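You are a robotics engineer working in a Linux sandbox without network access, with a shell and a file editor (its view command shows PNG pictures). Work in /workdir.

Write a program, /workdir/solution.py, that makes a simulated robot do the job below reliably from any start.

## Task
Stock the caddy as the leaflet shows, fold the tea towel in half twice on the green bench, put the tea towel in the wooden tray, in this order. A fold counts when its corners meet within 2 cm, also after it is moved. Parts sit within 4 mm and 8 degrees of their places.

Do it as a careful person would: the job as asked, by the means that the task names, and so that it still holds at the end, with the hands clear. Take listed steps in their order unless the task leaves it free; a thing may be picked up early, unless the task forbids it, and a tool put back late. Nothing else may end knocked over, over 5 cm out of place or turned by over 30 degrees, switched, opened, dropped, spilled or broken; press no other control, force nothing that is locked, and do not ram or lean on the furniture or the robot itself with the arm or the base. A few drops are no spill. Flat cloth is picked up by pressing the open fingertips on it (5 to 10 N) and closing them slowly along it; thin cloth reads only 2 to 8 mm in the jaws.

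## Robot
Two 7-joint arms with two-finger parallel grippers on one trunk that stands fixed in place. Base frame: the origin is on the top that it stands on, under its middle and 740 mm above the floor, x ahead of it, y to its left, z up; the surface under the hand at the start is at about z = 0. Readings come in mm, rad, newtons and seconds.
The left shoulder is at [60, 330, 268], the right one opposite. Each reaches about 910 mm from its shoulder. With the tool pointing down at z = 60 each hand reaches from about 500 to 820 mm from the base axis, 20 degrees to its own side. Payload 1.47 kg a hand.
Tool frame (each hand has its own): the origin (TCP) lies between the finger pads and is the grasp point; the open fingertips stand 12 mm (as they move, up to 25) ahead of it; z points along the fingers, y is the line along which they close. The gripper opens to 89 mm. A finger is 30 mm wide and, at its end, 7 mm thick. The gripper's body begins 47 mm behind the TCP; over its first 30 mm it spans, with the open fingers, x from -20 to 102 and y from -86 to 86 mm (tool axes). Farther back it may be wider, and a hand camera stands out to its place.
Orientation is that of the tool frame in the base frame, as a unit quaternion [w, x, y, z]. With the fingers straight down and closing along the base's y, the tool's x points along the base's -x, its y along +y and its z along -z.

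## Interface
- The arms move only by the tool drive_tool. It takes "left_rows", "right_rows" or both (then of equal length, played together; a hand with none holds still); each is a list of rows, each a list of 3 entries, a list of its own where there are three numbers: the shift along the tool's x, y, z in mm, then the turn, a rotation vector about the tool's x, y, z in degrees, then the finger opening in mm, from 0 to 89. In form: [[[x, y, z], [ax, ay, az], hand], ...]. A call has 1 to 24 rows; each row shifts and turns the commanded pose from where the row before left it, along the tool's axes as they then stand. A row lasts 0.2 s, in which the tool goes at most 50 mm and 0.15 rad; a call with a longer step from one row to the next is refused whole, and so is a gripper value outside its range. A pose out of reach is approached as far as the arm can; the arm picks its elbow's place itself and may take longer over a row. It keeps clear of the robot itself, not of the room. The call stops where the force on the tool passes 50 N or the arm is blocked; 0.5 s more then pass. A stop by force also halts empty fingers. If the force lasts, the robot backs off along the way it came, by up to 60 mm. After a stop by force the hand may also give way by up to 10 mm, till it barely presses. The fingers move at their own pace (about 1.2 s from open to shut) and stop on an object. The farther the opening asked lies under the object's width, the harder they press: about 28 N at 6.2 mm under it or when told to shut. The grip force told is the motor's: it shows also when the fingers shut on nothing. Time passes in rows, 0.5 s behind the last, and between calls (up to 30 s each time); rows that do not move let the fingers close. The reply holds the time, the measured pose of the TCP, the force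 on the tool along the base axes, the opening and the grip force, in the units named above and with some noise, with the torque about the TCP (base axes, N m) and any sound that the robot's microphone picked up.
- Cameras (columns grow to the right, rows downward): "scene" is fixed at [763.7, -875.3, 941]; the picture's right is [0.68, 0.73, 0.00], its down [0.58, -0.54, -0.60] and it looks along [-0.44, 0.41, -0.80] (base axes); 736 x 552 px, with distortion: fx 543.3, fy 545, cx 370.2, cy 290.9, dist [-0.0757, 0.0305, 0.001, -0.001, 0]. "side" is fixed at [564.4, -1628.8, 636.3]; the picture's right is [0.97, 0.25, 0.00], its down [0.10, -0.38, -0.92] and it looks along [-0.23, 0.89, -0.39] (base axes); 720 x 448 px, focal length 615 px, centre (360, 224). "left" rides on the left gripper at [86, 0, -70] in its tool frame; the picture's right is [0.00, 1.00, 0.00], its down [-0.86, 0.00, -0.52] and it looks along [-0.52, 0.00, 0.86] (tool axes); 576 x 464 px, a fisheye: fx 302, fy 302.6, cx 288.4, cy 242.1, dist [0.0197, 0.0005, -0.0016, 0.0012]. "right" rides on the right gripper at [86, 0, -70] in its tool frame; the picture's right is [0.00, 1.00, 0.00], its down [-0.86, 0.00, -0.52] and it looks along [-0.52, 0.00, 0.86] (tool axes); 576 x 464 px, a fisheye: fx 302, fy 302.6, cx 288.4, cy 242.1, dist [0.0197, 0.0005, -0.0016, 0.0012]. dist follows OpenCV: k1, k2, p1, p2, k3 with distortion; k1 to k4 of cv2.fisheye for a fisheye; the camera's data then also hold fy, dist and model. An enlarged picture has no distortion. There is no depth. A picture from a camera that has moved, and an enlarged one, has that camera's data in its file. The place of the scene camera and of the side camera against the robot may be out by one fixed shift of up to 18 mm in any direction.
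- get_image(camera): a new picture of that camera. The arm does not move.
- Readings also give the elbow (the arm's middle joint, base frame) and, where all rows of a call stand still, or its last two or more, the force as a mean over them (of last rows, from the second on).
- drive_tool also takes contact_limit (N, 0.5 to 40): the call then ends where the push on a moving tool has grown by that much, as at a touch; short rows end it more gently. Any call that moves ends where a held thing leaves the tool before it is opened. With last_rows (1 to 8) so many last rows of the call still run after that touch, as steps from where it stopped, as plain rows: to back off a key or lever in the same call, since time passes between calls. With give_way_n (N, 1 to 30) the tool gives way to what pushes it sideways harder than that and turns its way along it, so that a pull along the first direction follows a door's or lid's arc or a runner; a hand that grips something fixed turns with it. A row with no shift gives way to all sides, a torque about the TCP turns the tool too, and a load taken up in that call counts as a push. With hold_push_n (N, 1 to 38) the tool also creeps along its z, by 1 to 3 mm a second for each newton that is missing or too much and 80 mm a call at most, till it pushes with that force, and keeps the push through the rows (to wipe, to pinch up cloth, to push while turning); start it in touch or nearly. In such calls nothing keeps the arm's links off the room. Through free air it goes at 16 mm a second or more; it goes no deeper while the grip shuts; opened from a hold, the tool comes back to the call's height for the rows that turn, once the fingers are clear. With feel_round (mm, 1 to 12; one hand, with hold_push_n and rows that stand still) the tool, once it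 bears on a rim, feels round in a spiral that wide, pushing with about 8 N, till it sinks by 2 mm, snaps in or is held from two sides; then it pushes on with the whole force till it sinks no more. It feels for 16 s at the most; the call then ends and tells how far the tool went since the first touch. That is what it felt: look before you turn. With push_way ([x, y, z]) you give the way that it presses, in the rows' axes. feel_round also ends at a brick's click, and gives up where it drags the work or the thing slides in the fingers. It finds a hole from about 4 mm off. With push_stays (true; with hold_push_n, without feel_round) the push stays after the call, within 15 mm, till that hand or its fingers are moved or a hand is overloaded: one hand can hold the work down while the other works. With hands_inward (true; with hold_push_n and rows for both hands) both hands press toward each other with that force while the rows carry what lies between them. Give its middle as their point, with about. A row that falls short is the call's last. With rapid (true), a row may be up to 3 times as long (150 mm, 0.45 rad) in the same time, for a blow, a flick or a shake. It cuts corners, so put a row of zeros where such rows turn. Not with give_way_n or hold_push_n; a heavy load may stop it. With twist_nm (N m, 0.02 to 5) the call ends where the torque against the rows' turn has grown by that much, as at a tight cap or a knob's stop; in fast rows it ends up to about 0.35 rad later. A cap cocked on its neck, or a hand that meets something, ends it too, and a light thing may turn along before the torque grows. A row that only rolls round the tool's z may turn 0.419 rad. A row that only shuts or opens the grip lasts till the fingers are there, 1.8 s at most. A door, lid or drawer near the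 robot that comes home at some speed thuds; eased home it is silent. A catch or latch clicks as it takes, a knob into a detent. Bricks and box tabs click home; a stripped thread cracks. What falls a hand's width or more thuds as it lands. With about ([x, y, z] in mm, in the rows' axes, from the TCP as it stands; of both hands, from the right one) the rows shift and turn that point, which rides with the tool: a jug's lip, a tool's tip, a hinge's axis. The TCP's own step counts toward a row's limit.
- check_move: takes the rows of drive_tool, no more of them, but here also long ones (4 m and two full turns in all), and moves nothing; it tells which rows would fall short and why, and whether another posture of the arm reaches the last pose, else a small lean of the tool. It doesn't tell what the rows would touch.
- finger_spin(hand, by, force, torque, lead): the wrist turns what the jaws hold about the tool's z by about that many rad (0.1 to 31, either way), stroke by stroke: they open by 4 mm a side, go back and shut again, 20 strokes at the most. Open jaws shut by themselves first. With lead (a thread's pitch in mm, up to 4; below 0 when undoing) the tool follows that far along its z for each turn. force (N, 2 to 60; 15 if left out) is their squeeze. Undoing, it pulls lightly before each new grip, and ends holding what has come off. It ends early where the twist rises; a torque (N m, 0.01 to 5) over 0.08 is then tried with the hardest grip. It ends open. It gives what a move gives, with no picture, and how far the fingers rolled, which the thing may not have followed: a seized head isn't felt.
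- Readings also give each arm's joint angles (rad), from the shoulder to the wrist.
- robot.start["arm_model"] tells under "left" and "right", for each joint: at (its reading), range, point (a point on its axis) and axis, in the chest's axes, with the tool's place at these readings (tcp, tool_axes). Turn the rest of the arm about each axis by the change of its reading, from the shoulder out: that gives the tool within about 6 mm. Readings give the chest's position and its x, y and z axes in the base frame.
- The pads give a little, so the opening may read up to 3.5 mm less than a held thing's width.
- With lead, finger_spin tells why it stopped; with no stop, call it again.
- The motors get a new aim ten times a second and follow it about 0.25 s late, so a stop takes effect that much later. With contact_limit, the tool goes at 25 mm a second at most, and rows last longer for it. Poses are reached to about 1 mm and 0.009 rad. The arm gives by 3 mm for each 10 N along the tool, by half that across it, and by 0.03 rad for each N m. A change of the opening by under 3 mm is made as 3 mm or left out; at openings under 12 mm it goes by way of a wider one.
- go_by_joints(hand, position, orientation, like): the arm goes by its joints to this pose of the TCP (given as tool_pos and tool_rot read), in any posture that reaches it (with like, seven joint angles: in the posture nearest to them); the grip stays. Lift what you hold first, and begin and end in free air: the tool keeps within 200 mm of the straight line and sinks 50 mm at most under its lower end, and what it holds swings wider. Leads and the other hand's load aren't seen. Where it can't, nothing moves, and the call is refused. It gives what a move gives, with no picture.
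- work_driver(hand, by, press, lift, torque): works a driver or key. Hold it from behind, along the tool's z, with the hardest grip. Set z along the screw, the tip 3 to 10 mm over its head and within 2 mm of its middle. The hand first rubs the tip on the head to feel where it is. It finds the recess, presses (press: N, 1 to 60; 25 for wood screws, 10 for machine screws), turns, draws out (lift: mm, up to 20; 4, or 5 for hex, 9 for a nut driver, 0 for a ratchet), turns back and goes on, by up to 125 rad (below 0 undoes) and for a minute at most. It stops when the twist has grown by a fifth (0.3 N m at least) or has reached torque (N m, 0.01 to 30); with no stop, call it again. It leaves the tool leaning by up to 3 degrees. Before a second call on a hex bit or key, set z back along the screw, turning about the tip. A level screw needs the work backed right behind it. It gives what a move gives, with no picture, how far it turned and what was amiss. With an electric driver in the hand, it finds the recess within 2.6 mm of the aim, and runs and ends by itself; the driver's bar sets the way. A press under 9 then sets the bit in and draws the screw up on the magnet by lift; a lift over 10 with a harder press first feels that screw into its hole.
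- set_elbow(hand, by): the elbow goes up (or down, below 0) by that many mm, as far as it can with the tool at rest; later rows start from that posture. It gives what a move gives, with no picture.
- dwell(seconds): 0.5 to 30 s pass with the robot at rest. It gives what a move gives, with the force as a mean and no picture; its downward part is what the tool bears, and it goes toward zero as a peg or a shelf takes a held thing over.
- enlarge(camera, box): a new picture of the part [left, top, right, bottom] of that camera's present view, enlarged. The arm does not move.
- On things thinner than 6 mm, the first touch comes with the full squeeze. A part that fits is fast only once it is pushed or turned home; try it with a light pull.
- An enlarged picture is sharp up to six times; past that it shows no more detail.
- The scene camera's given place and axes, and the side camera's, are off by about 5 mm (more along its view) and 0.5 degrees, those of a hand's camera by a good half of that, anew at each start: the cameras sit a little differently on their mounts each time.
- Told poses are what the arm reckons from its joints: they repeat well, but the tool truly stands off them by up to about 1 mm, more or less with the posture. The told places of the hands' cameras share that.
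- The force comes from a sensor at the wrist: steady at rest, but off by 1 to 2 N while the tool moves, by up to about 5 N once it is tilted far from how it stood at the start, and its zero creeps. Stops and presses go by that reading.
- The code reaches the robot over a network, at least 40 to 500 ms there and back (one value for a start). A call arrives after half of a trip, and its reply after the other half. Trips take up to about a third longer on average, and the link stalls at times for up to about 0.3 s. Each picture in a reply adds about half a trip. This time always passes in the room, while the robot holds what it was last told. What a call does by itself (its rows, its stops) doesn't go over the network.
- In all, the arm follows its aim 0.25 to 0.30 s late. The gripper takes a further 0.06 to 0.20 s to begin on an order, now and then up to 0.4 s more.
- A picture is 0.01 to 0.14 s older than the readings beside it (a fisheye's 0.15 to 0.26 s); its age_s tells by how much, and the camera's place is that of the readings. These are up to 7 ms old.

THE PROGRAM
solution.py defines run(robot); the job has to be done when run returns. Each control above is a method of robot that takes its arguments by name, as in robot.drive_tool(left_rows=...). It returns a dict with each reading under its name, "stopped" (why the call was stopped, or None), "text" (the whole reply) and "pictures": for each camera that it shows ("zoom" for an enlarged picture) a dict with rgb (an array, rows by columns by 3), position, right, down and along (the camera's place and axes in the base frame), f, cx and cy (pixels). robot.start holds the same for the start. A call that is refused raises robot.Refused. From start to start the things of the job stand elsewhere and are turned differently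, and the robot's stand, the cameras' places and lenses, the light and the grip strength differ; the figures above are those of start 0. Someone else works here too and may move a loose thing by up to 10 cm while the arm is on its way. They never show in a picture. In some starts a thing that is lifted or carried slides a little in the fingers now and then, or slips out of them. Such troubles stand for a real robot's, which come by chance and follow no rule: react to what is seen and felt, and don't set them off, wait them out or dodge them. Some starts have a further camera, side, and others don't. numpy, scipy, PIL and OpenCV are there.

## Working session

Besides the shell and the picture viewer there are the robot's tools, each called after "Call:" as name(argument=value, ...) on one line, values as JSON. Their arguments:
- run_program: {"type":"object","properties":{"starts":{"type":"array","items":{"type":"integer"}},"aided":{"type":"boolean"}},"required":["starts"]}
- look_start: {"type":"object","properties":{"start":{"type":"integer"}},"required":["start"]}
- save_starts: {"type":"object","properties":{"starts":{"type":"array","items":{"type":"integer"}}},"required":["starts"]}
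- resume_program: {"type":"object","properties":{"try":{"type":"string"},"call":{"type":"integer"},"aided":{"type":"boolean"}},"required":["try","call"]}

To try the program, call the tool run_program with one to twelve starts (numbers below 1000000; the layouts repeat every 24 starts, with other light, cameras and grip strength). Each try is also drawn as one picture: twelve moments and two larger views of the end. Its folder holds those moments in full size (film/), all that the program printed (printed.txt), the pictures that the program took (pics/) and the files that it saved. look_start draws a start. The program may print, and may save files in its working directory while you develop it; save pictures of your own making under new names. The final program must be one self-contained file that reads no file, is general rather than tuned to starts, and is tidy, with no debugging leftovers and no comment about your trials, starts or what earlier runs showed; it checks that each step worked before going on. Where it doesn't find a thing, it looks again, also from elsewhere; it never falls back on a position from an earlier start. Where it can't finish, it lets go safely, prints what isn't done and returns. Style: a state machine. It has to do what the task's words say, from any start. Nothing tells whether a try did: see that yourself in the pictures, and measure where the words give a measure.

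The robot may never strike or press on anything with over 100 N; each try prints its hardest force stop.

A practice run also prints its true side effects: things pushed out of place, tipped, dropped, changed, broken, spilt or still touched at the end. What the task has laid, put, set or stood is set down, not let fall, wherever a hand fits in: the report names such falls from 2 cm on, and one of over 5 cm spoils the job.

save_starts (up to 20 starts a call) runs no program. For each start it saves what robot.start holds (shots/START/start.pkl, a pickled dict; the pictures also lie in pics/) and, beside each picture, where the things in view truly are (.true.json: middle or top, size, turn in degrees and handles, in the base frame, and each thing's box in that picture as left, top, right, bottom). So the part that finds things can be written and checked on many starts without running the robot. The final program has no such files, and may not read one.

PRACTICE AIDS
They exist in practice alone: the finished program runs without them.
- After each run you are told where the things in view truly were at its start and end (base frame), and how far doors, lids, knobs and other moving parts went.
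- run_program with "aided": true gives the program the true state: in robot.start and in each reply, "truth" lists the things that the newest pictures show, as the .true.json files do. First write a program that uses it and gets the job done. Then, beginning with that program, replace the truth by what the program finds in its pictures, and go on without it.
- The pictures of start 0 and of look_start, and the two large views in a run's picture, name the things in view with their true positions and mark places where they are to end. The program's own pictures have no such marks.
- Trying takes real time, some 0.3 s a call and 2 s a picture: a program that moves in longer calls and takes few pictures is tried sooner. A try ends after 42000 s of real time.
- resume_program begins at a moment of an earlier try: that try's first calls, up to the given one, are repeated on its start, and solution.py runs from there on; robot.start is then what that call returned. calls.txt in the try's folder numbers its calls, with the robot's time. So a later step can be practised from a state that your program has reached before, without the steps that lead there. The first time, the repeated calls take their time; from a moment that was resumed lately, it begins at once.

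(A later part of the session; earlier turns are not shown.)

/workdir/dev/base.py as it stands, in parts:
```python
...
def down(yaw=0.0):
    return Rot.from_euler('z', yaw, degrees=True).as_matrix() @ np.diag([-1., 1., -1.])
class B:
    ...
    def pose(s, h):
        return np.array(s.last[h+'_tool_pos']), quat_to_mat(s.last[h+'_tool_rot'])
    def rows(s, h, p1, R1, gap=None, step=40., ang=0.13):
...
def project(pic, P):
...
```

```bash
cd /workdir; cat > dev/mont.py <<'EOF'
#!/usr/bin/env python3
"""mont.py out.png cols files...  (suffix :r rotates 180; env S scales)"""
import sys, os
from PIL import Image, ImageDraw
out, cols, *fs = sys.argv[1:]; cols=int(cols); S=float(os.environ.get('S',1))
ims=[]
for f in fs:
    r=f.endswith(':r'); f=f[:-2] if r else f
    im=Image.open(f).convert('RGB')
    if r: im=im.rotate(180)
    if S!=1: im=im.resize((int(im.width*S),int(im.height*S)),Image.LANCZOS)
    ImageDraw.Draw(im).text((3,3),'/'.join(f.split('/')[-3::2]),fill=(255,0,255)); ims.append(im)
w=max(i.width for i in ims); h=max(i.height for i in ims)
M=Image.new('RGB',(w*cols,h*((len(ims)+cols-1)//cols)))
for k,i in enumerate(ims): M.paste(i,(w*(k%cols),h*(k//cols)))
M.save(out)
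EOF
chmod +x dev/mont.py; P=runs/004_start0/pics; dev/mont.py tmp/a.png 3 $P/006_zoom.png:r $P/010_zoom.png:r $P/011_zoom.png:r $P/007_zoom.png:r $P/008_zoom.png:r $P/009_zoom.png:r; dev/mont.py tmp/b.png 2 $P/015_zoom.png $P/018_zoom.png $P/022_zoom.png $P/023_zoom.png;  dev/mont.py tmp/c.png 2 $P/025_zoom.png $P/026_zoom.png $P/030_zoom.png $P/035_zoom.png $P/038_zoom.png $P/031_right.png; head -c 2500 runs/004_start0/printed.txt
```

```text
right [ 280 -700  300] -> [280.5, -699.7, 299.5] None [-1.307, -0.169, 0.255, 2.011, 0.042, 1.297, 2.072] []
right [ 280 -700  300] -> [279.8, -700.2, 300.3] None [-1.148, -0.166, 0.105, 2.011, 0.017, 1.295, 0.524] []
right [ 200 -700  300] -> [199.8, -699.4, 299.8] None [-1.148, -0.286, -0.056, 2.129, -0.01, 1.297, -1.204] []
zoom right [124, 188, 464, 462] 1.22 times; it has an f, cx and cy of its own {'position': array([ 286.5, -700.3,  370.3]), 'right': array([ 1.8e-03, -1.0e+00, -3.0e-04]), 'down': array([-0.8588, -0.0017,  0.5124]), 'along': array([-5.124e-01, -6.000e-04, -8.588e-01]), 'f': 369.5, 'cx': 275.5, 'cy': 137.6, 'age_s': 0.212}
zoom right [336, 238, 456, 335] 3.99 times; it has an f, cx and cy of its own {'position': array([ 286.6, -700.4,  370.3]), 'right': array([ 1.6e-03, -1.0e+00, -3.0e-04]), 'down': array([-0.8587, -0.0016,  0.5125]), 'along': array([-5.125e-01, -6.000e-04, -8.587e-01]), 'f': 1204.9, 'cx': -191.8, 'cy': 84.6, 'age_s': 0.221}
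zoom right [234, 240, 354, 336] 4.60 times; it has an f, cx and cy of its own {'position': array([ 286.6, -700.4,  370.3]), 'right': array([ 1.5e-03, -1.0e+00, -3.0e-04]), 'down': array([-0.8587, -0.0015,  0.5125]), 'along': array([-5.125e-01, -5.000e-04, -8.587e-01]), 'f': 1387.8, 'cx': 260.2, 'cy': 67.4, 'age_s': 0.231}
zoom right [132, 238, 252, 334] 4.11 times; it has an f, cx and cy of its own {'position': array([ 286.6, -700.4,  370.3]), 'right': array([ 1.4e-03, -1.0e+00, -3.0e-04]), 'down': array([-0.8588, -0.0014,  0.5124]), 'along': array([-5.124e-01, -5.000e-04, -8.588e-01]), 'f': 1240.9, 'cx': 726.0, 'cy': 84.0, 'age_s': 0.24}
zoom right [234, 337, 354, 434] 4.12 times; it has an f, cx and cy of its own {'position': array([ 286.6, -700.3,  370.3]), 'right': array([ 1.4e-03, -1.0e+00, -2.0e-04]), 'down': array([-0.8588, -0.0014,  0.5124]), 'along': array([-5.124e-01, -5.000e-04, -8.588e-01]), 'f': 1244.5, 'cx': 260.0, 'cy': -374.7, 'age_s': 0.212}
zoom right [127, 332, 247, 429] 3.53 times; it has an f, cx and cy of its own {'position': array([ 286.5, -700.3,  370.3]), 'right': array([ 1.5e-03, -1.0e+00, -2.0e-04]), 'down': array([-0.8587, -0.0014,  0.5124]), 'along': array([-5.124e-01, -5.000e-04, -8.588e-01]), 'f': 1066.4, 'cx': 727.3, 'cy': -296.5, 'age_s': 0.212}
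right [ 230 -655  230] -> [230.7, -655.3, 229.4] None [-1.045, -0.471, -0.284, 2.569, 0.487, 0.935, -1.58] []
zoom right [118, 190, 458, 464] 1.22 times; it has an f, cx and cy of its own {'position': array([ 269.7, -655.9,
```

View /workdir/tmp/a.png

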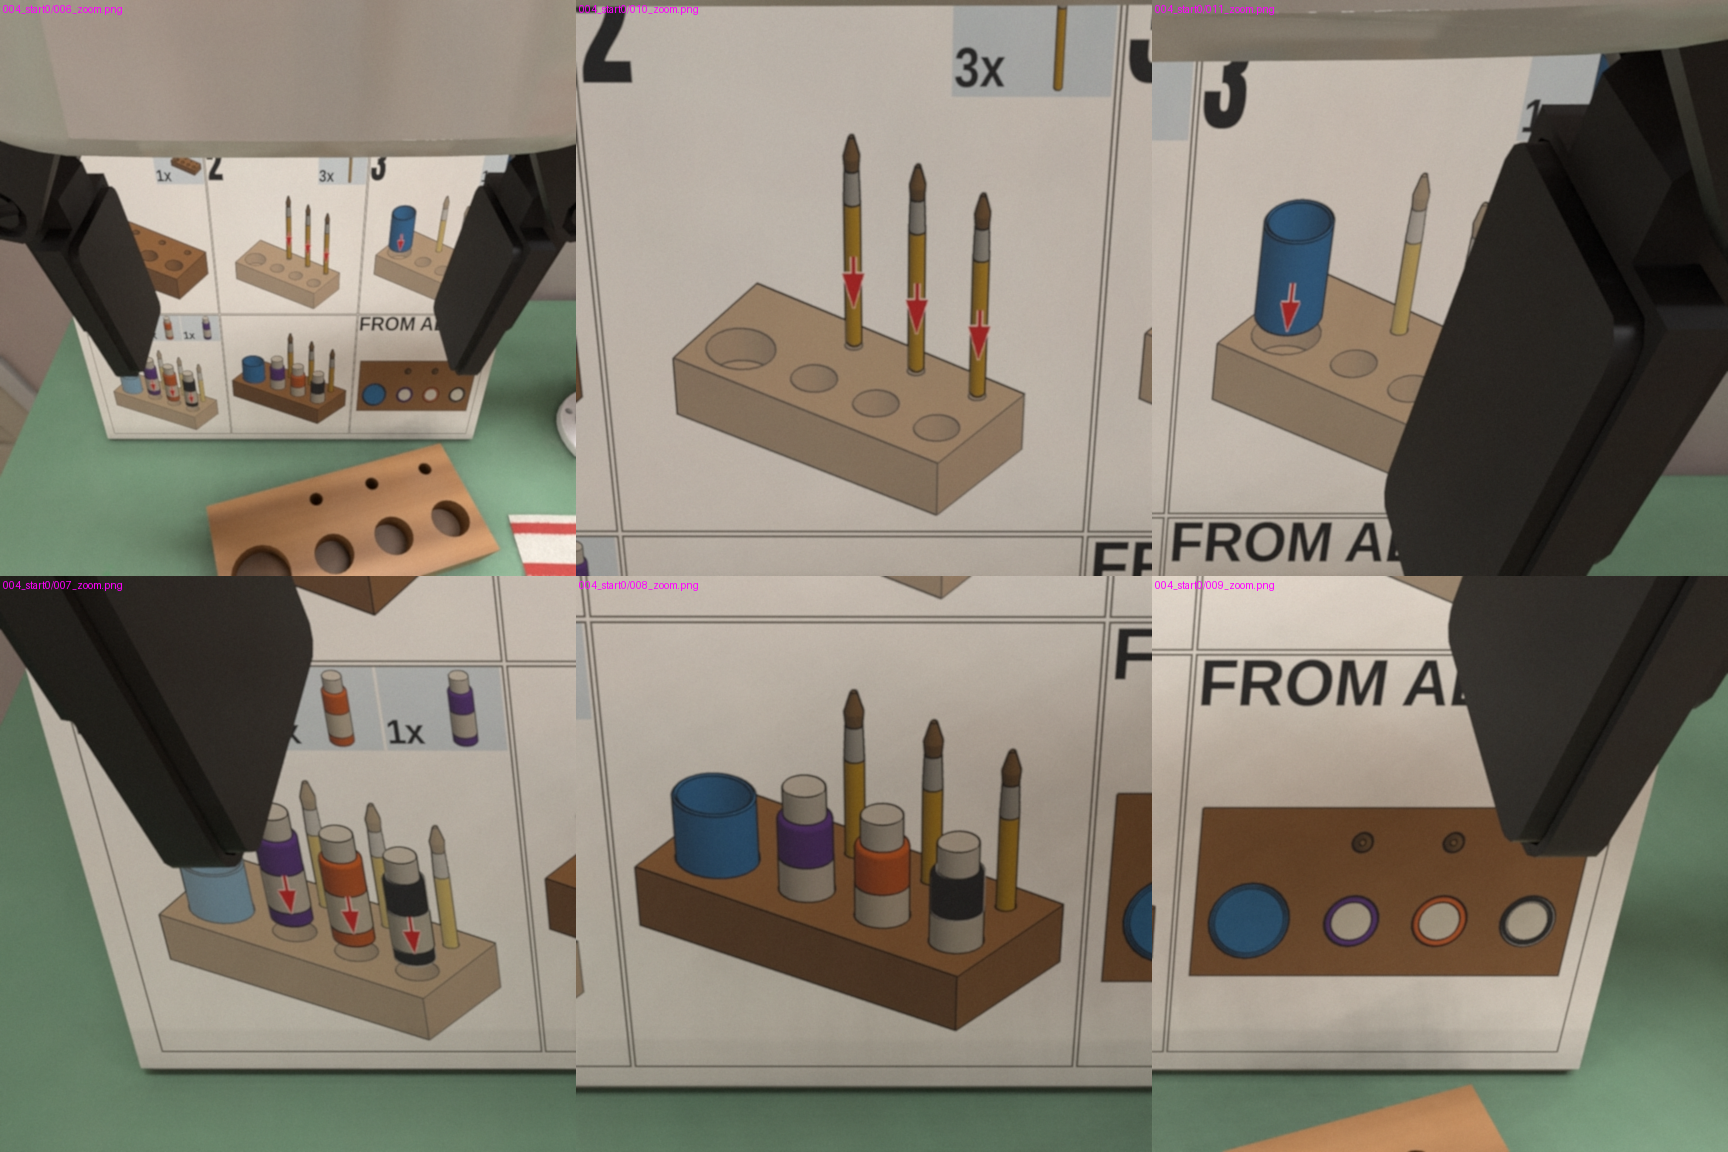

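View /workdir/tmp/b.png

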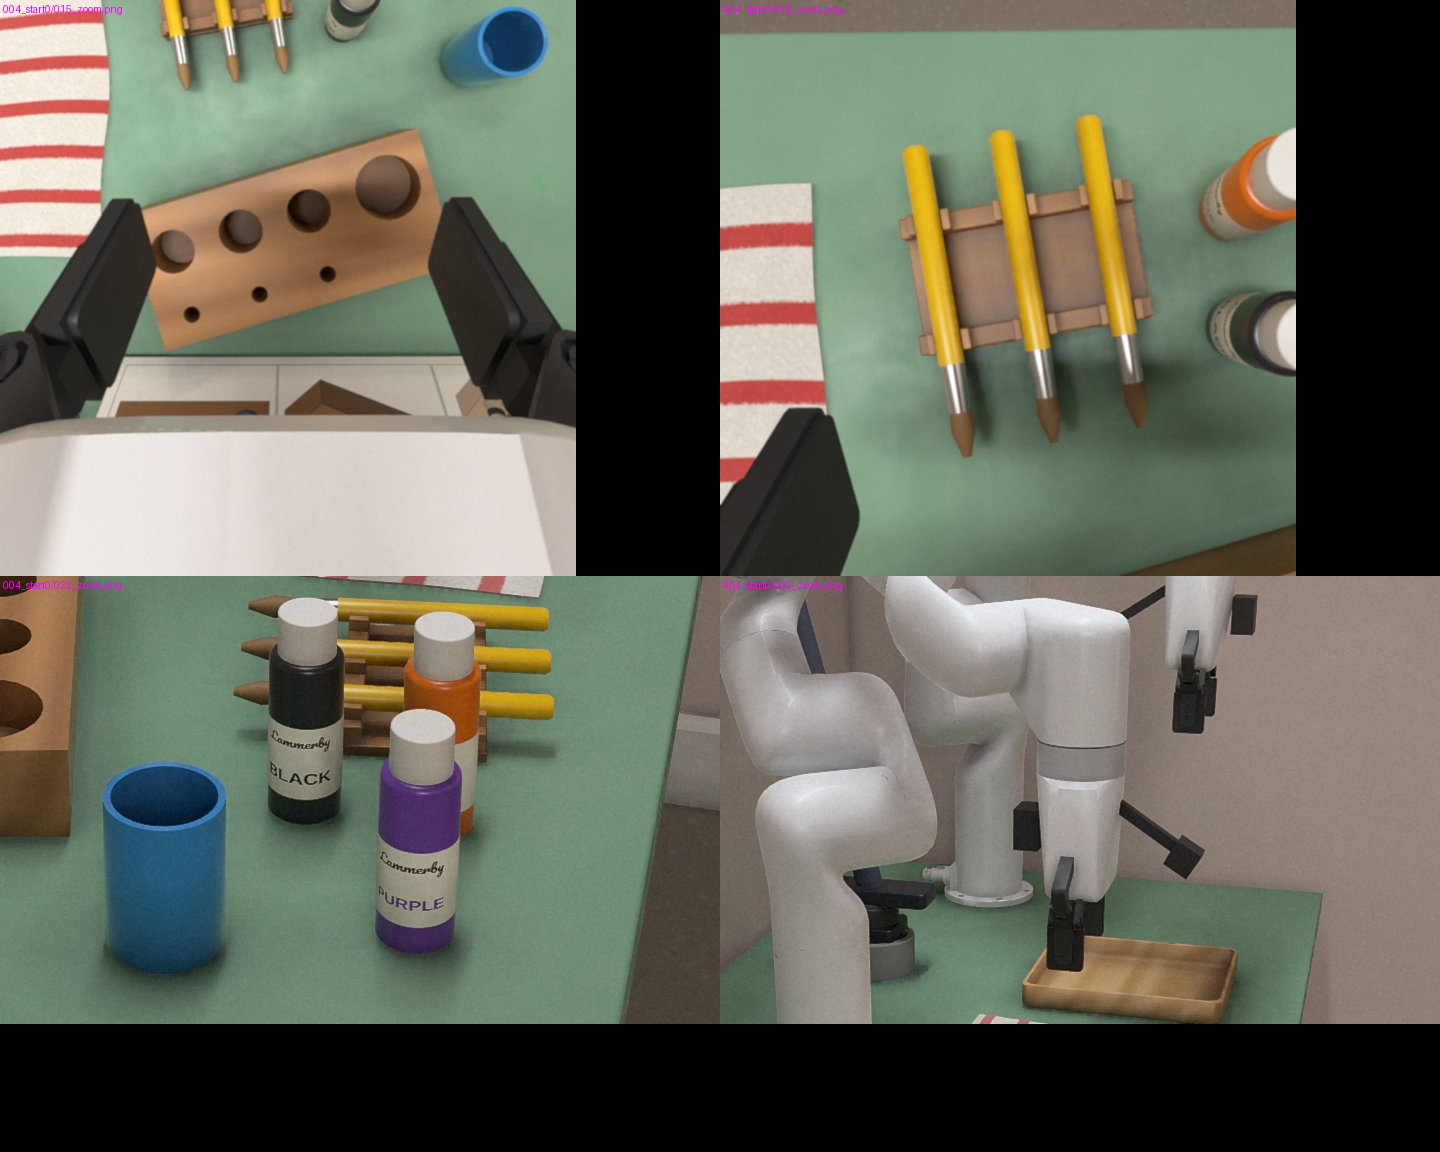

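View /workdir/tmp/c.png

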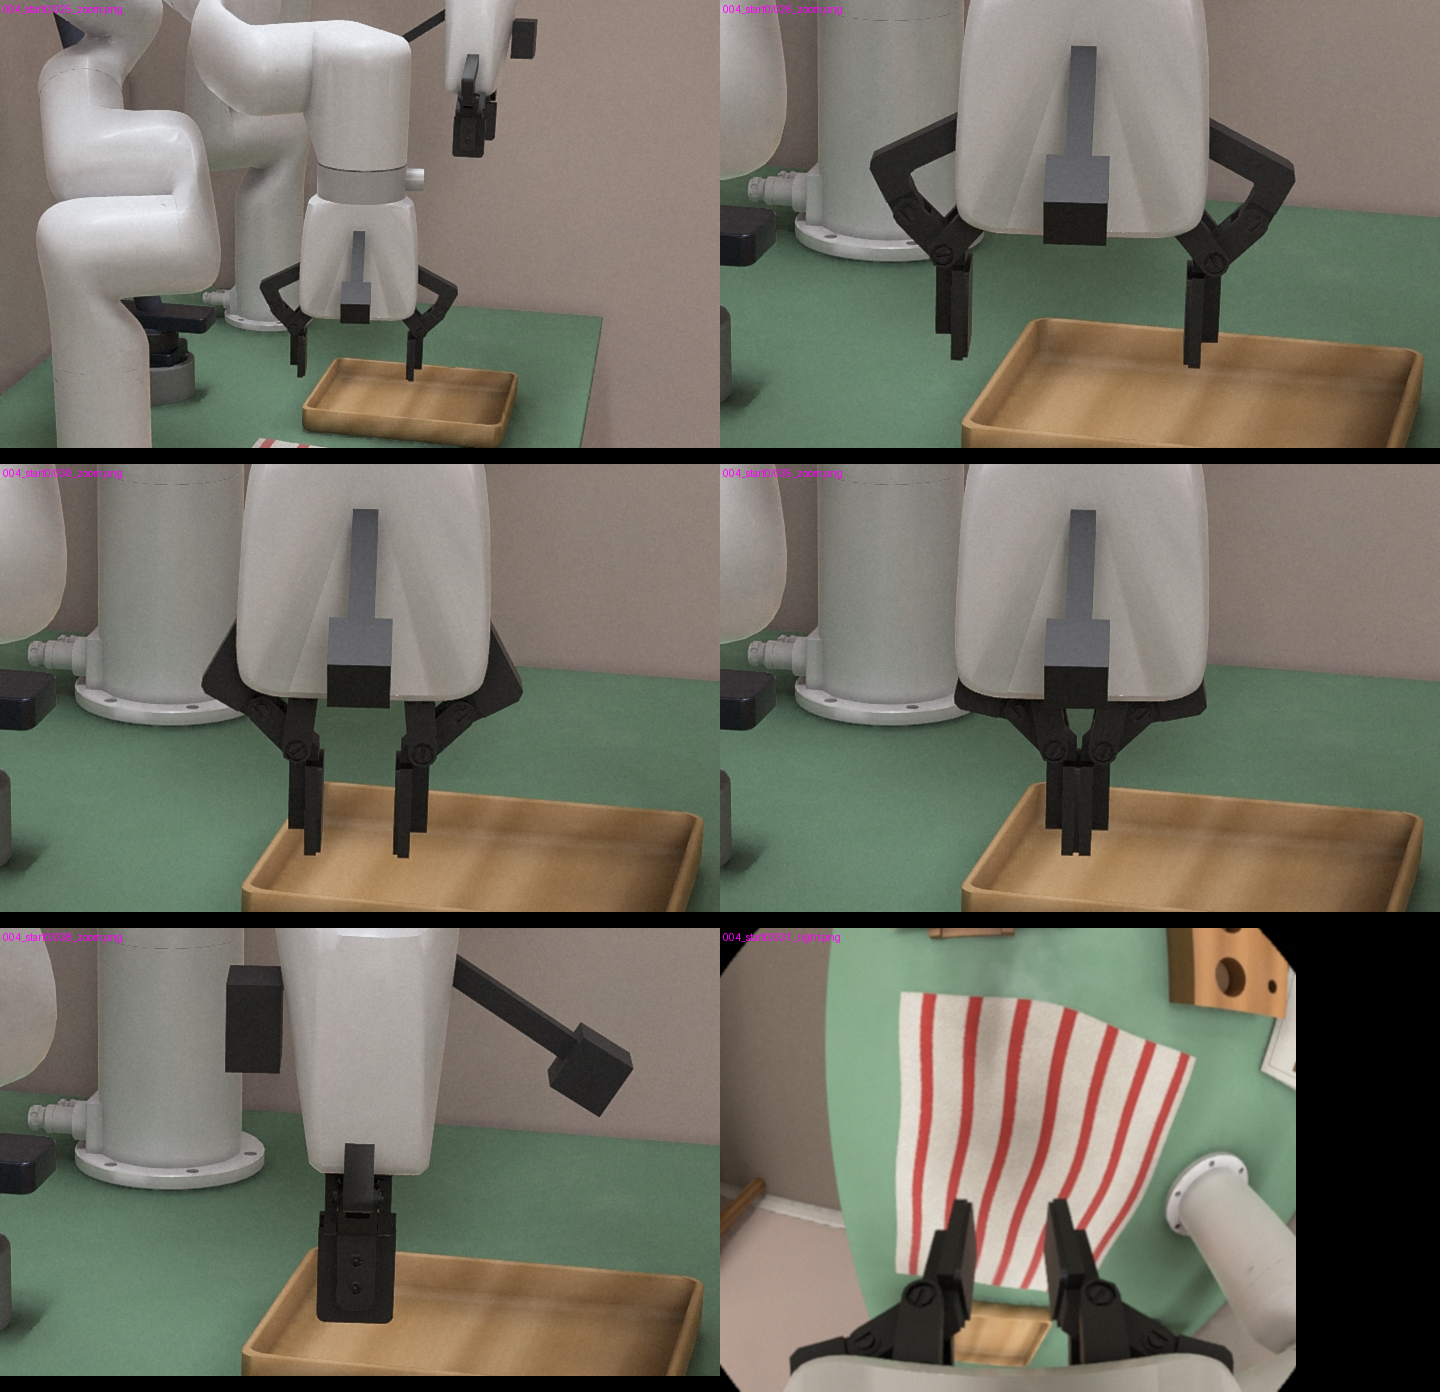

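```bash
cd /workdir; cat > dev/util.py <<'EOF'
import json, numpy as np, cv2, sys
sys.path.insert(0,'/workdir/dev')
from base import *
from PIL import Image
def load(path):
    p=json.load(open(path.replace('.png','.json')))
    for k in ('position','right','down','along'): p[k]=np.array(p[k],float)
    p['rgb']=np.array(Image.open(path.replace('.json','.png')).convert('RGB'))
    return p
def ortho(p,x0,x1,y0,y1,z,s=1.0):
    """rows = x, cols = y"""
    xs=np.arange(x0,x1,s); ys=np.arange(y0,y1,s)
    X,Y=np.meshgrid(xs,ys,indexing='ij')
    uv=project(p,np.c_[X.ravel(),Y.ravel(),np.full(X.size,z)]).astype(np.float32)
    return cv2.remap(p['rgb'],uv[:,0].reshape(X.shape),uv[:,1].reshape(X.shape),cv2.INTER_LINEAR)
def ray(p,uv):
    uv=np.atleast_2d(np.array(uv,float))
    x=(uv[:,0]-p['cx'])/p['f']; y=(uv[:,1]-p['cy'])/p.get('fy',p['f'])
    assert 'model' not in p
    return x[:,None]*p['right']+y[:,None]*p['down']+p['along']
def onz(p,uv,z):
    d=ray(p,uv); return p['position']+d*((z-p['position'][2])/d[:,2])[:,None]
EOF
python3 - <<'EOF'
import sys; sys.path.insert(0,'/workdir/dev')
from util import *
p=load('runs/004_start0/pics/015_zoom.png')
a=np.radians(106); u=np.array([np.cos(a),np.sin(a),0]); v=np.array([-np.sin(a),np.cos(a),0])
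U,V=np.meshgrid(np.arange(-130,130,.2),np.arange(-70,70,.2))
P=np.array([183,-655,45])+U[...,None]*u+V[...,None]*v
uv=project(p,P.reshape(-1,3)).astype(np.float32)
im=cv2.remap(p['rgb'],uv[:,0].reshape(U.shape),uv[:,1].reshape(U.shape),cv2.INTER_CUBIC)
for k in range(-130,130,10): cv2.line(im,((k+130)*5,0),((k+130)*5,12),(255,255,255)); cv2.putText(im,str(k),((k+130)*5-10,24),0,.35,(255,255,255))
for k in range(-70,70,10): cv2.line(im,(0,(k+70)*5),(12,(k+70)*5),(255,255,255)); cv2.putText(im,str(k),(14,(k+70)*5+4),0,.35,(255,255,255))
p=load('runs/004_start0/pics/018_zoom.png')
a=np.radians(9); u=np.array([np.cos(a),np.sin(a),0]); v=np.array([-np.sin(a),np.cos(a),0])
P=np.array([385,-597,22])+U[...,None]*u+V[...,None]*v
uv=project(p,P.reshape(-1,3)).astype(np.float32)
im2=cv2.remap(p['rgb'],uv[:,0].reshape(U.shape),uv[:,1].reshape(U.shape),cv2.INTER_CUBIC)
Image.fromarray(np.vstack([im,im2])).save('tmp/a.png')
p=load('runs/004_start0/pics/022_zoom.png')
# bottle profile
for z in (0,20,55,75,80,100): print(z,project(p,[430,-783,z]))
for z in (0,70): print(z,project(p,[331,-815,z]))
print(p['f']/((np.array([430,-783,80])-p['position'])@p['along']))
EOF
```

```text
0 [[417.82578688 367.10541736]]
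20 [[419.34167874 327.54215169]]
55 [[422.05115092 256.82763006]]
75 [[423.63274911 215.54949457]]
80 [[424.03202509 205.12878979]]
100 [[425.6449105  163.03408919]]
0 [[170.24645709 375.97054374]]
70 [[168.87849765 234.25754616]]
2.455769684577199
```

View /workdir/tmp/a.png

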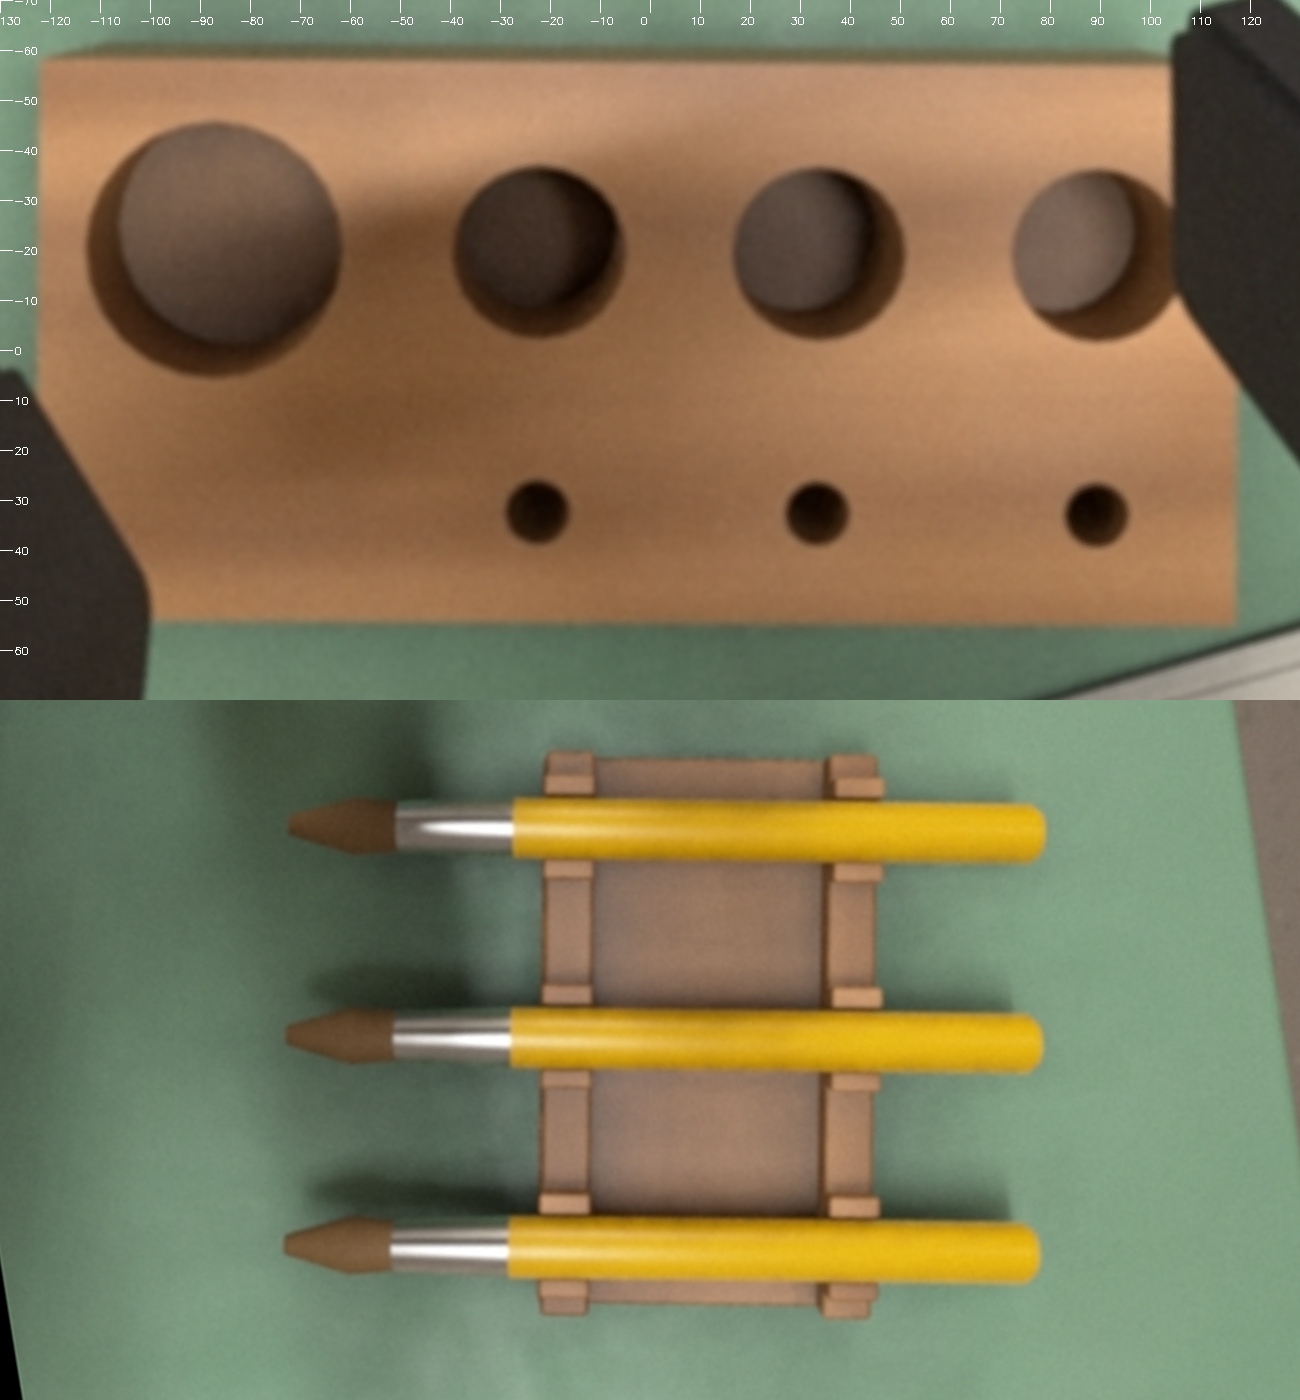

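```bash
cd /workdir
cat > dev/kin.py <<'EOF'
import numpy as np, pickle
from scipy.spatial.transform import Rotation as Rot
class Kin:
    def __init__(s, start, h):
        m=start['arm_model'][h]; c=np.array(start['chest position'])
        s.q0=np.array(m['at']); s.rng=np.array(m['range']); s.pt=np.array(m['point'])+c; s.ax=np.array(m['axis']); s.ax/=np.linalg.norm(s.ax,axis=1)[:,None]
        s.tcp=np.array(m['tcp'])+c; s.R=np.array(m['tool_axes']).T
    def fk(s,q):
        R=np.eye(3); t=np.zeros(3); P=[];A=[]
        for i in range(7):
            P.append(R@s.pt[i]+t); A.append(R@s.ax[i])
            Ri=Rot.from_rotvec(s.ax[i]*(q[i]-s.q0[i])).as_matrix()
            t=t+R@(s.pt[i]-Ri@s.pt[i]); R=R@Ri
        return R@s.tcp+t,R@s.R,np.array(P),np.array(A)
    def ik(s,p,R,q,n=200):
        q=np.array(q,float)
        for k in range(n):
            p1,R1,P,A=s.fk(q)
            e=np.r_[(p-p1)/300,Rot.from_matrix(R@R1.T).as_rotvec()]
            if np.abs(e).max()<1e-3: return q,True
            J=np.vstack([np.cross(A,p1-P).T/300,A.T])
            e*=min(1,.2/np.linalg.norm(e))
            q=np.clip(q+J.T@np.linalg.solve(J@J.T+1e-3*np.eye(6),e),s.rng[:,0],s.rng[:,1])
        return q,False
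EOF
python3 - <<'EOF'
import sys; sys.path.insert(0,'/workdir/dev')
from kin import *; from base import *
np.set_printoptions(precision=2,suppress=True,linewidth=150)
st=pickle.load(open('shots/0/start.pkl','rb'))
K={h:Kin(st,h) for h in ('left','right')}
def lean(az,t): return Rot.from_rotvec(np.radians(t)*np.array([-np.sin(np.radians(az)),np.cos(np.radians(az)),0])).as_matrix()
for h,p,yaw in [('right',[180,-460,20],90),('right',[180,-460,20],0),('right',[180,-460,20],180),('right',[180,-460,20],270),('right',[420,-465,20],270),('right',[180,-300,20],180),('left',[185,-140,20],90),('left',[430,-140,20],90),('left',[430,-140,20],0),('left',[370,-300,20],0),('left',[370,-350,20],0),('left',[370,-465,20],0)]:
    q=K[h].q0
    for y in np.linspace(0,yaw,5): q,ok=K[h].ik(np.array(p,float),down(y),q)
    print(h,p,yaw,ok,q,K[h].fk(q)[0])
for x in (315,370,430):
  for t in (10,20,30,40,50):
    q,ok=K['left'].ik(np.array([x,-465,20.]),lean(110,t)@down(0),K['left'].q0); print(x,t,ok,q)
EOF
```

```text
right [180, -460, 20] 90 False [-1.51 -0.99  1.3   3.16  1.32  0.98  0.02] [ 187.19 -460.36   21.87]
right [180, -460, 20] 0 False [-1.53 -1.05  1.34  3.16  1.36  1.05  1.58] [ 185.26 -460.14   21.22]
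right [180, -460, 20] 180 False [-1.49 -0.93  1.26  3.16  1.28  0.92 -1.53] [ 189.44 -460.69   22.71]
right [180, -460, 20] 270 False [-1.43 -0.85  1.17  3.16  1.21  0.83 -3.05] [ 194.61 -461.61   24.91]
right [420, -465, 20] 270 True [-1.79  0.85  1.36  2.46 -1.19  0.91 -1.11] [ 420.07 -465.07   20.04]
right [180, -300, 20] 180 False [ 2.01 -1.65 -1.62  3.16  1.53 -1.65 -1.1 ] [ 183.67 -299.56   19.75]
left [185, -140, 20] 90 True [ 1.42  0.41 -0.1   2.18  0.08  0.56 -0.32] [ 185.06 -140.07   20.12]
left [430, -140, 20] 90 True [ 1.13  0.72 -0.27  1.67  0.25  0.79 -0.82] [ 430.07 -140.13   20.24]
left [430, -140, 20] 0 True [ 0.87  0.7   0.04  1.68 -0.04  0.77 -2.21] [ 429.99 -139.99   20.  ]
left [370, -300, 20] 0 True [ 1.07  1.11  0.09  0.94 -0.09  1.1  -1.99] [ 369.91 -299.81   20.  ]
left [370, -350, 20] 0 False [ 1.14  1.08  0.    0.99 -0.    1.04 -2.  ] [ 351.99 -310.49   19.84]
left [370, -465, 20] 0 False [ 1.2   1.7   0.   -0.05 -0.    1.58 -1.94] [ 308.73 -307.86  -23.19]
315 10 False [ 1.26  1.87 -0.   -0.05 -0.    1.53 -1.88]
315 20 False [ 1.26  1.71 -0.01  0.12 -0.    1.19 -1.87]
315 30 False [ 1.27  1.51 -0.02  0.4  -0.    0.71 -1.86]
315 40 True [ 1.26  1.29 -0.    0.92 -0.1   0.24 -1.8 ]
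315 50 True [ 1.3   1.28 -0.07  1.05 -0.02 -0.06 -1.81]
370 10 False [ 1.2   1.78  0.01  0.15 -0.    1.51 -1.94]
370 20 False [ 1.2   2.02  0.01 -0.05 -0.    1.66 -1.95]
370 30 False [ 1.2   1.67  0.02  0.1  -0.    0.82 -1.95]
370 40 True [ 1.18  1.45  0.05  0.61 -0.05  0.39 -1.94]
370 50 True [ 1.18  1.39  0.04  0.85  0.01  0.04 -1.98]
430 10 False [ 1.13  1.53  0.02  0.4  -0.    1.31 -2.01]
430 20 False [ 1.12  1.34  0.03  0.78 -0.    0.94 -2.02]
430 30 False [ 1.13  1.79  0.06  0.09 -0.    0.98 -2.04]
430 40 False [ 1.1   1.54  0.09  0.46 -0.    0.48 -2.07]
430 50 False [ 1.11  1.67  0.15  0.3  -0.    0.3  -2.12]
```

```bash
cd /workdir; cat >> dev/base.py <<'EOF'
def lean(az, t):
    """wrist leans toward azimuth az by t degrees"""
    return Rot.from_rotvec(np.radians(t)*np.array([-np.sin(np.radians(az)), np.cos(np.radians(az)), 0])).as_matrix()
def show(r, tag=''):
    print(tag, r['clock'], r['stopped'], *[f"{h[0]}: {r[h+'_tool_pos']} F{r[h+'_wrist_force']} gap {r[h+'_finger_gap']} {r[h+'_finger_force']}" for h in ('left','right')])
def path(b, ways, step=40., ang=0.13, tag='', **kw):
    """ways: {hand: [(p,R,gap),...]} equal lengths"""
    cur = {h: b.pose(h) for h in ways}; rows = {h: [] for h in ways}
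    for k in range(len(next(iter(ways.values())))):
        n = 1
        for h in ways:
            p1, R1, g = ways[h][k]; p0, R0 = cur[h]
            n = max(n, np.ceil(np.linalg.norm(np.array(p1)-p0)/step), np.ceil(Rot.from_matrix(R0.T@R1).magnitude()/ang))
        n = int(n)
        for h in ways:
            p1, R1, g = ways[h][k]; p0, R0 = cur[h]; p1 = np.array(p1, float)
            if g is not None: b.gap[h] = g
            rv = Rot.from_matrix(R0.T@R1).as_rotvec()
            for i in range(n):
                Ri = R0 @ Rot.from_rotvec(rv*i/n).as_matrix()
                rows[h].append([(Ri.T@(p1-p0)/n).tolist(), np.degrees(rv/n).tolist(), b.gap[h]])
            cur[h] = (p1, R1)
    N = len(next(iter(rows.values())))
    for i in range(0, N, 24):
        b.last = b.r.drive_tool(**{h+'_rows': rows[h][i:i+24] for h in rows}, **kw)
        if b.last['stopped']: break
    show(b.last, tag)
    return b.last
def still(b, h, gaps, tag='', **kw):
    hs = [h] if isinstance(h, str) else h
    b.last = b.r.drive_tool(**{h+'_rows': [[[0,0,0],[0,0,0],float(g)] for g in gaps] for h in hs}, **kw)
    for h in hs: b.gap[h] = float(gaps[-1])
    show(b.last, tag); 
    if kw: print('    ', [l for l in b.last['text'].split('\n') if not l.startswith(('left_','right_','chest','clock'))])
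    return b.last
def zoomq(robot, cam, P, half):
    pic = PICS[cam]
    u, v = project(pic, P)[0]
    h, w = pic['rgb'].shape[:2]
    hv = half*h/w
    u = np.clip(u, half, w-half); v = np.clip(v, hv, h-hv)
    return robot.enlarge(camera=cam, box=[int(u-half), int(v-hv), int(u+half), int(v+hv)])['pictures']['zoom']
PICS = {}
def getpics(robot):
    for c in ('scene', 'side'):
        PICS[c] = robot.start.get('pictures', {}).get(c) or robot.get_image(camera=c)['pictures'][c]
def pinch(b, h, p, R, gap, push=7, n=10):
    p = np.array(p, float)
    path(b, {h: [(p+[0,0,36], R, gap)]}, tag='over')
    path(b, {h: [(p+[0,0,10], R, gap)]}, step=4, contact_limit=4, tag='touch')
    still(b, h, [gap]*3+list(np.linspace(gap,0,n))+[0]*3, hold_push_n=push, tag='pinch')
EOF
cat dev/base.py > solution.py; cat >> solution.py <<'EOF'
def run(robot):
    b = B(robot); getpics(robot)
    L, R = down(90), down(90)
    path(b, {'right': [([300,-650,300], down(0), 50), ([420,-465,150], R, 50)], 'left': [([420,-100,250], down(0), 50), ([430,-140,150], L, 50)]})
    pinch(b, 'right', [430,-467,0], R, 40)
    zoomq(robot,'side',[430,-467,20],60)
    robot.get_image(camera='right')
    pinch(b, 'left', [420,-139,0], L, 40)
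    zoomq(robot,'side',[430,-139,20],60)
    robot.get_image(camera='left')
    path(b, {'right': [([420,-467,70], R, 0)], 'left': [([420,-139,70], L, 0)]}, step=15)
    zoomq(robot,'side',[430,-467,50],60)
    zoomq(robot,'scene',[380,-300,50],130)
    path(b, {'right': [([370,-467,120], R, 0), ([310,-467,130], R, 0)], 'left': [([370,-139,120], L, 0), ([310,-139,130], L, 0)]}, step=15)
    zoomq(robot,'side',[330,-467,50],100)
    R2 = lean(0,20)@R
    path(b, {'right': [([240,-467,100], R2, 0), ([175,-467,35], R2, 0)], 'left': [([240,-139,100], L, 0), ([180,-139,35], L, 0)]}, step=15)
    zoomq(robot,'side',[250,-467,50],100)
    still(b, ['left','right'], [10,20,30,30])
    path(b, {'right': [([260,-467,130], R2, 30),([450,-550,300], R, 30)], 'left': [([180,-139,130], L, 30),([300,100,300], L, 30)]})
    zoomq(robot,'side',[250,-467,0],100)
    zoomq(robot,'scene',[250,-300,0],130)
EOF
```

```text
(no output)
```

Call:
run_program(starts=[2])

```text
start 2: the program ran to its end; ended at 39 s after 22 calls; force stops 0; side effects: none; picture: runs/005_start2/film.png
truly, at the start (base frame, mm): paint caddy middle [162.0, -681.0, 23.0], turned 90.0 degrees; rinsing beaker middle [330.0, -733.0, 35.0], turned 93.0 degrees; purple paint bottle middle [425.0, -835.0, 50.0], turned 171.0 degrees; orange paint bottle middle [474.0, -712.0, 50.0], turned -174.0 degrees; black paint bottle middle [265.0, -722.0, 50.0], turned -157.0 degrees; stubby brush middle [402.0, -619.0, 22.0], turned 110.0 degrees; stubby brush middle [388.0, -580.0, 22.0], turned 110.0 degrees; stubby brush middle [374.0, -540.0, 22.0], turned 110.0 degrees; tea towel middle [300.0, -306.0, 1.0], its own corners [[449.0, -121.0, 1.0], [166.0, -119.0, 1.0], [157.0, -482.0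, 1.0], [440.0, -485.0, 1.0]], 100% lying open; green bench top [170.0, -280.0, 0.0], turned 90.0 degrees; towel tray top [320.0, 10.0, 5.0], turned 90.0 degrees; leaflet middle [-25.0, -631.0, 133.0], turned 86.0 degrees; wooden tray middle [320.0, 10.0, 15.0], turned 90.0 degrees; brush rest middle [397.0, -577.0, 12.0], turned 110.0 degrees
truly, at the end (base frame, mm): paint caddy middle [162.0, -681.0, 23.0], turned 90.0 degrees; rinsing beaker middle [330.0, -733.0, 35.0], turned 93.0 degrees; purple paint bottle middle [425.0, -835.0, 50.0], turned 171.0 degrees; orange paint bottle middle [474.0, -712.0, 50.0], turned -174.0 degrees; black paint bottle middle [265.0, -722.0, 50.0], turned -157.0 degrees; stubby brush middle [402.0, -619.0, 22.0], turned 110.0 degrees; stubby brush middle [388.0, -580.0, 22.0], turned 110.0 degrees; stubby brush middle [374.0, -540.0, 22.0], turned 110.0 degrees; tea towel middle [270.0, -276.0, 7.0], its own corners [[184.0, -110.0, 15.0], [172.0, -119.0, 1.0], [203.0, -478.0, 1.0], [371.0, -403.0, 3.0]], 61% lying open; green bench top [170.0, -280.0, 0.0], turned 90.0 degrees; towel tray top [320.0, 10.0, 5.0], turned 90.0 degrees; wooden tray middle [320.0, 10.0, 15.0], turned 90.0 degrees; brush rest middle [397.0, -577.0, 12.0], turned 110.0 degrees
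 4.6 None l: [429.9, -140.0, 149.9] F[0.1, -0.1, -0.2] gap 50.0 0.0 r: [420.0, -464.8, 149.7] F[0.0, 0.4, -0.2] gap 50.0 0.0
over 5.8 None l: [429.9, -139.6, 149.8] F[-0.1, -0.2, -0.1] gap 50.0 0.0 r: [430.9, -467.5, 36.6] F[-0.1, -0.3, -0.2] gap 40.0 0.1
touch 7.3 stopped in row 5 (right hand): the force on the tool changed by as much as was asked; the commanded pose now lies on the row's line, as far along as the tool got l: [430.0, -139.7, 149.8] F[-0.1, 0.0, -0.2] gap 50.0 0.1 r: [430.7, -467.5, 25.9] F[0.4, 0.3, 1.4] gap 40.0 0.3
pinch 13.3 None l: [429.9, -139.7, 149.8] F[0.0, -0.3, -0.3] gap 50.0 0.1 r: [431.0, -467.6, 26.0] F[-1.3, 0.8, 6.9] gap 0.0 23.0
     ["right joints allow a turn about the tool's z of: [1.745, -5.061]"]
over 14.6 None l: [419.7, -139.5, 35.7] F[-0.1, -0.6, -0.2] gap 40.0 0.0 r: [431.0, -467.6, 26.0] F[-1.3, 0.8, 7.4] gap 0.0 22.9
touch 16.1 stopped in row 5 (left hand): the force on the tool changed by as much as was asked; the commanded pose now lies on the row's line, as far along as the tool got l: [419.4, -139.0, 25.9] F[0.2, 0.1, 1.2] gap 40.0 0.3 r: [430.9, -467.5, 26.3] F[-0.1, 0.3, 1.3] gap 0.0 22.6
pinch 26.3 None l: [420.3, -141.2, 26.5] F[0.6, -1.1, 6.1] gap 4.8 5.7 r: [431.0, -467.5, 26.3] F[0.0, 0.6, 0.9] gap 0.0 22.7
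     ["left joints allow a turn about the tool's z of: [2.967, -4.189]"]
 27.9 None l: [419.3, -136.9, 64.8] F[0.3, -0.3, -0.7] gap 2.0 27.9 r: [419.7, -466.8, 69.4] F[0.4, 0.1, -0.2] gap 0.0 23.0
 30.6 None l: [309.4, -139.1, 130.2] F[0.1, -0.4, -0.1] gap 2.0 27.4 r: [310.2, -467.0, 130.8] F[0.3, 0.0, 0.1] gap 0.0 22.8
 33.9 None l: [179.9, -138.8, 34.8] F[-0.1, -0.5, -0.2] gap 2.0 27.8 r: [175.7, -466.5, 34.6] F[0.5, 0.7, -0.4] gap 0.0 23.0
 35.9 None l: [179.6, -138.4, 34.4] F[-0.2, -0.5, -0.3] gap 30.0 0.0 r: [175.8, -466.5, 34.6] F[0.5, 0.6, -0.4] gap 29.5 0.1
 38.9 stopped in row 12 (left hand): the arm was blocked (forearm on something outside); the commanded pose is now the measured one l: [281.7, 63.0, 273.3] F[-0.1, 0.1, -0.2] gap 30.0 0.0 r: [423.6, -537.6, 278.1] F[0.4, 0.3, 1.6] gap 29.5 0.0
```

```bash
cd /workdir; cat > dev/last.sh <<'EOF'
#!/bin/bash
# montage of the program's pictures of the newest (or given) run: last.sh cols [run] 
cd /workdir; R=${2:-$(ls -d runs/* | tail -1)}; F=$(ls $R/pics/*.png | grep -v '/000_' | grep -E "${G:-.}"); dev/mont.py tmp/a.png $1 $F; echo $R
EOF
chmod +x dev/last.sh; S=0.8 dev/last.sh 3; cat $(ls -d runs/* | tail -1)/printed.txt
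```

```text
runs/005_start2
 4.6 None l: [429.9, -140.0, 149.9] F[0.1, -0.1, -0.2] gap 50.0 0.0 r: [420.0, -464.8, 149.7] F[0.0, 0.4, -0.2] gap 50.0 0.0
over 5.8 None l: [429.9, -139.6, 149.8] F[-0.1, -0.2, -0.1] gap 50.0 0.0 r: [430.9, -467.5, 36.6] F[-0.1, -0.3, -0.2] gap 40.0 0.1
touch 7.3 stopped in row 5 (right hand): the force on the tool changed by as much as was asked; the commanded pose now lies on the row's line, as far along as the tool got l: [430.0, -139.7, 149.8] F[-0.1, 0.0, -0.2] gap 50.0 0.1 r: [430.7, -467.5, 25.9] F[0.4, 0.3, 1.4] gap 40.0 0.3
pinch 13.3 None l: [429.9, -139.7, 149.8] F[0.0, -0.3, -0.3] gap 50.0 0.1 r: [431.0, -467.6, 26.0] F[-1.3, 0.8, 6.9] gap 0.0 23.0
     ["right joints allow a turn about the tool's z of: [1.745, -5.061]"]
over 14.6 None l: [419.7, -139.5, 35.7] F[-0.1, -0.6, -0.2] gap 40.0 0.0 r: [431.0, -467.6, 26.0] F[-1.3, 0.8, 7.4] gap 0.0 22.9
touch 16.1 stopped in row 5 (left hand): the force on the tool changed by as much as was asked; the commanded pose now lies on the row's line, as far along as the tool got l: [419.4, -139.0, 25.9] F[0.2, 0.1, 1.2] gap 40.0 0.3 r: [430.9, -467.5, 26.3] F[-0.1, 0.3, 1.3] gap 0.0 22.6
pinch 26.3 None l: [420.3, -141.2, 26.5] F[0.6, -1.1, 6.1] gap 4.8 5.7 r: [431.0, -467.5, 26.3] F[0.0, 0.6, 0.9] gap 0.0 22.7
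     ["left joints allow a turn about the tool's z of: [2.967, -4.189]"]
 27.9 None l: [419.3, -136.9, 64.8] F[0.3, -0.3, -0.7] gap 2.0 27.9 r: [419.7, -466.8, 69.4] F[0.4, 0.1, -0.2] gap 0.0 23.0
 30.6 None l: [309.4, -139.1, 130.2] F[0.1, -0.4, -0.1] gap 2.0 27.4 r: [310.2, -467.0, 130.8] F[0.3, 0.0, 0.1] gap 0.0 22.8
 33.9 None l: [179.9, -138.8, 34.8] F[-0.1, -0.5, -0.2] gap 2.0 27.8 r: [175.7, -466.5, 34.6] F[0.5, 0.7, -0.4] gap 0.0 23.0
 35.9 None l: [179.6, -138.4, 34.4] F[-0.2, -0.5, -0.3] gap 30.0 0.0 r: [175.8, -466.5, 34.6] F[0.5, 0.6, -0.4] gap 29.5 0.1
 38.9 stopped in row 12 (left hand): the arm was blocked (forearm on something outside); the commanded pose is now the measured one l: [281.7, 63.0, 273.3] F[-0.1, 0.1, -0.2] gap 30.0 0.0 r: [423.6, -537.6, 278.1] F[0.4, 0.3, 1.6] gap 29.5 0.0
```

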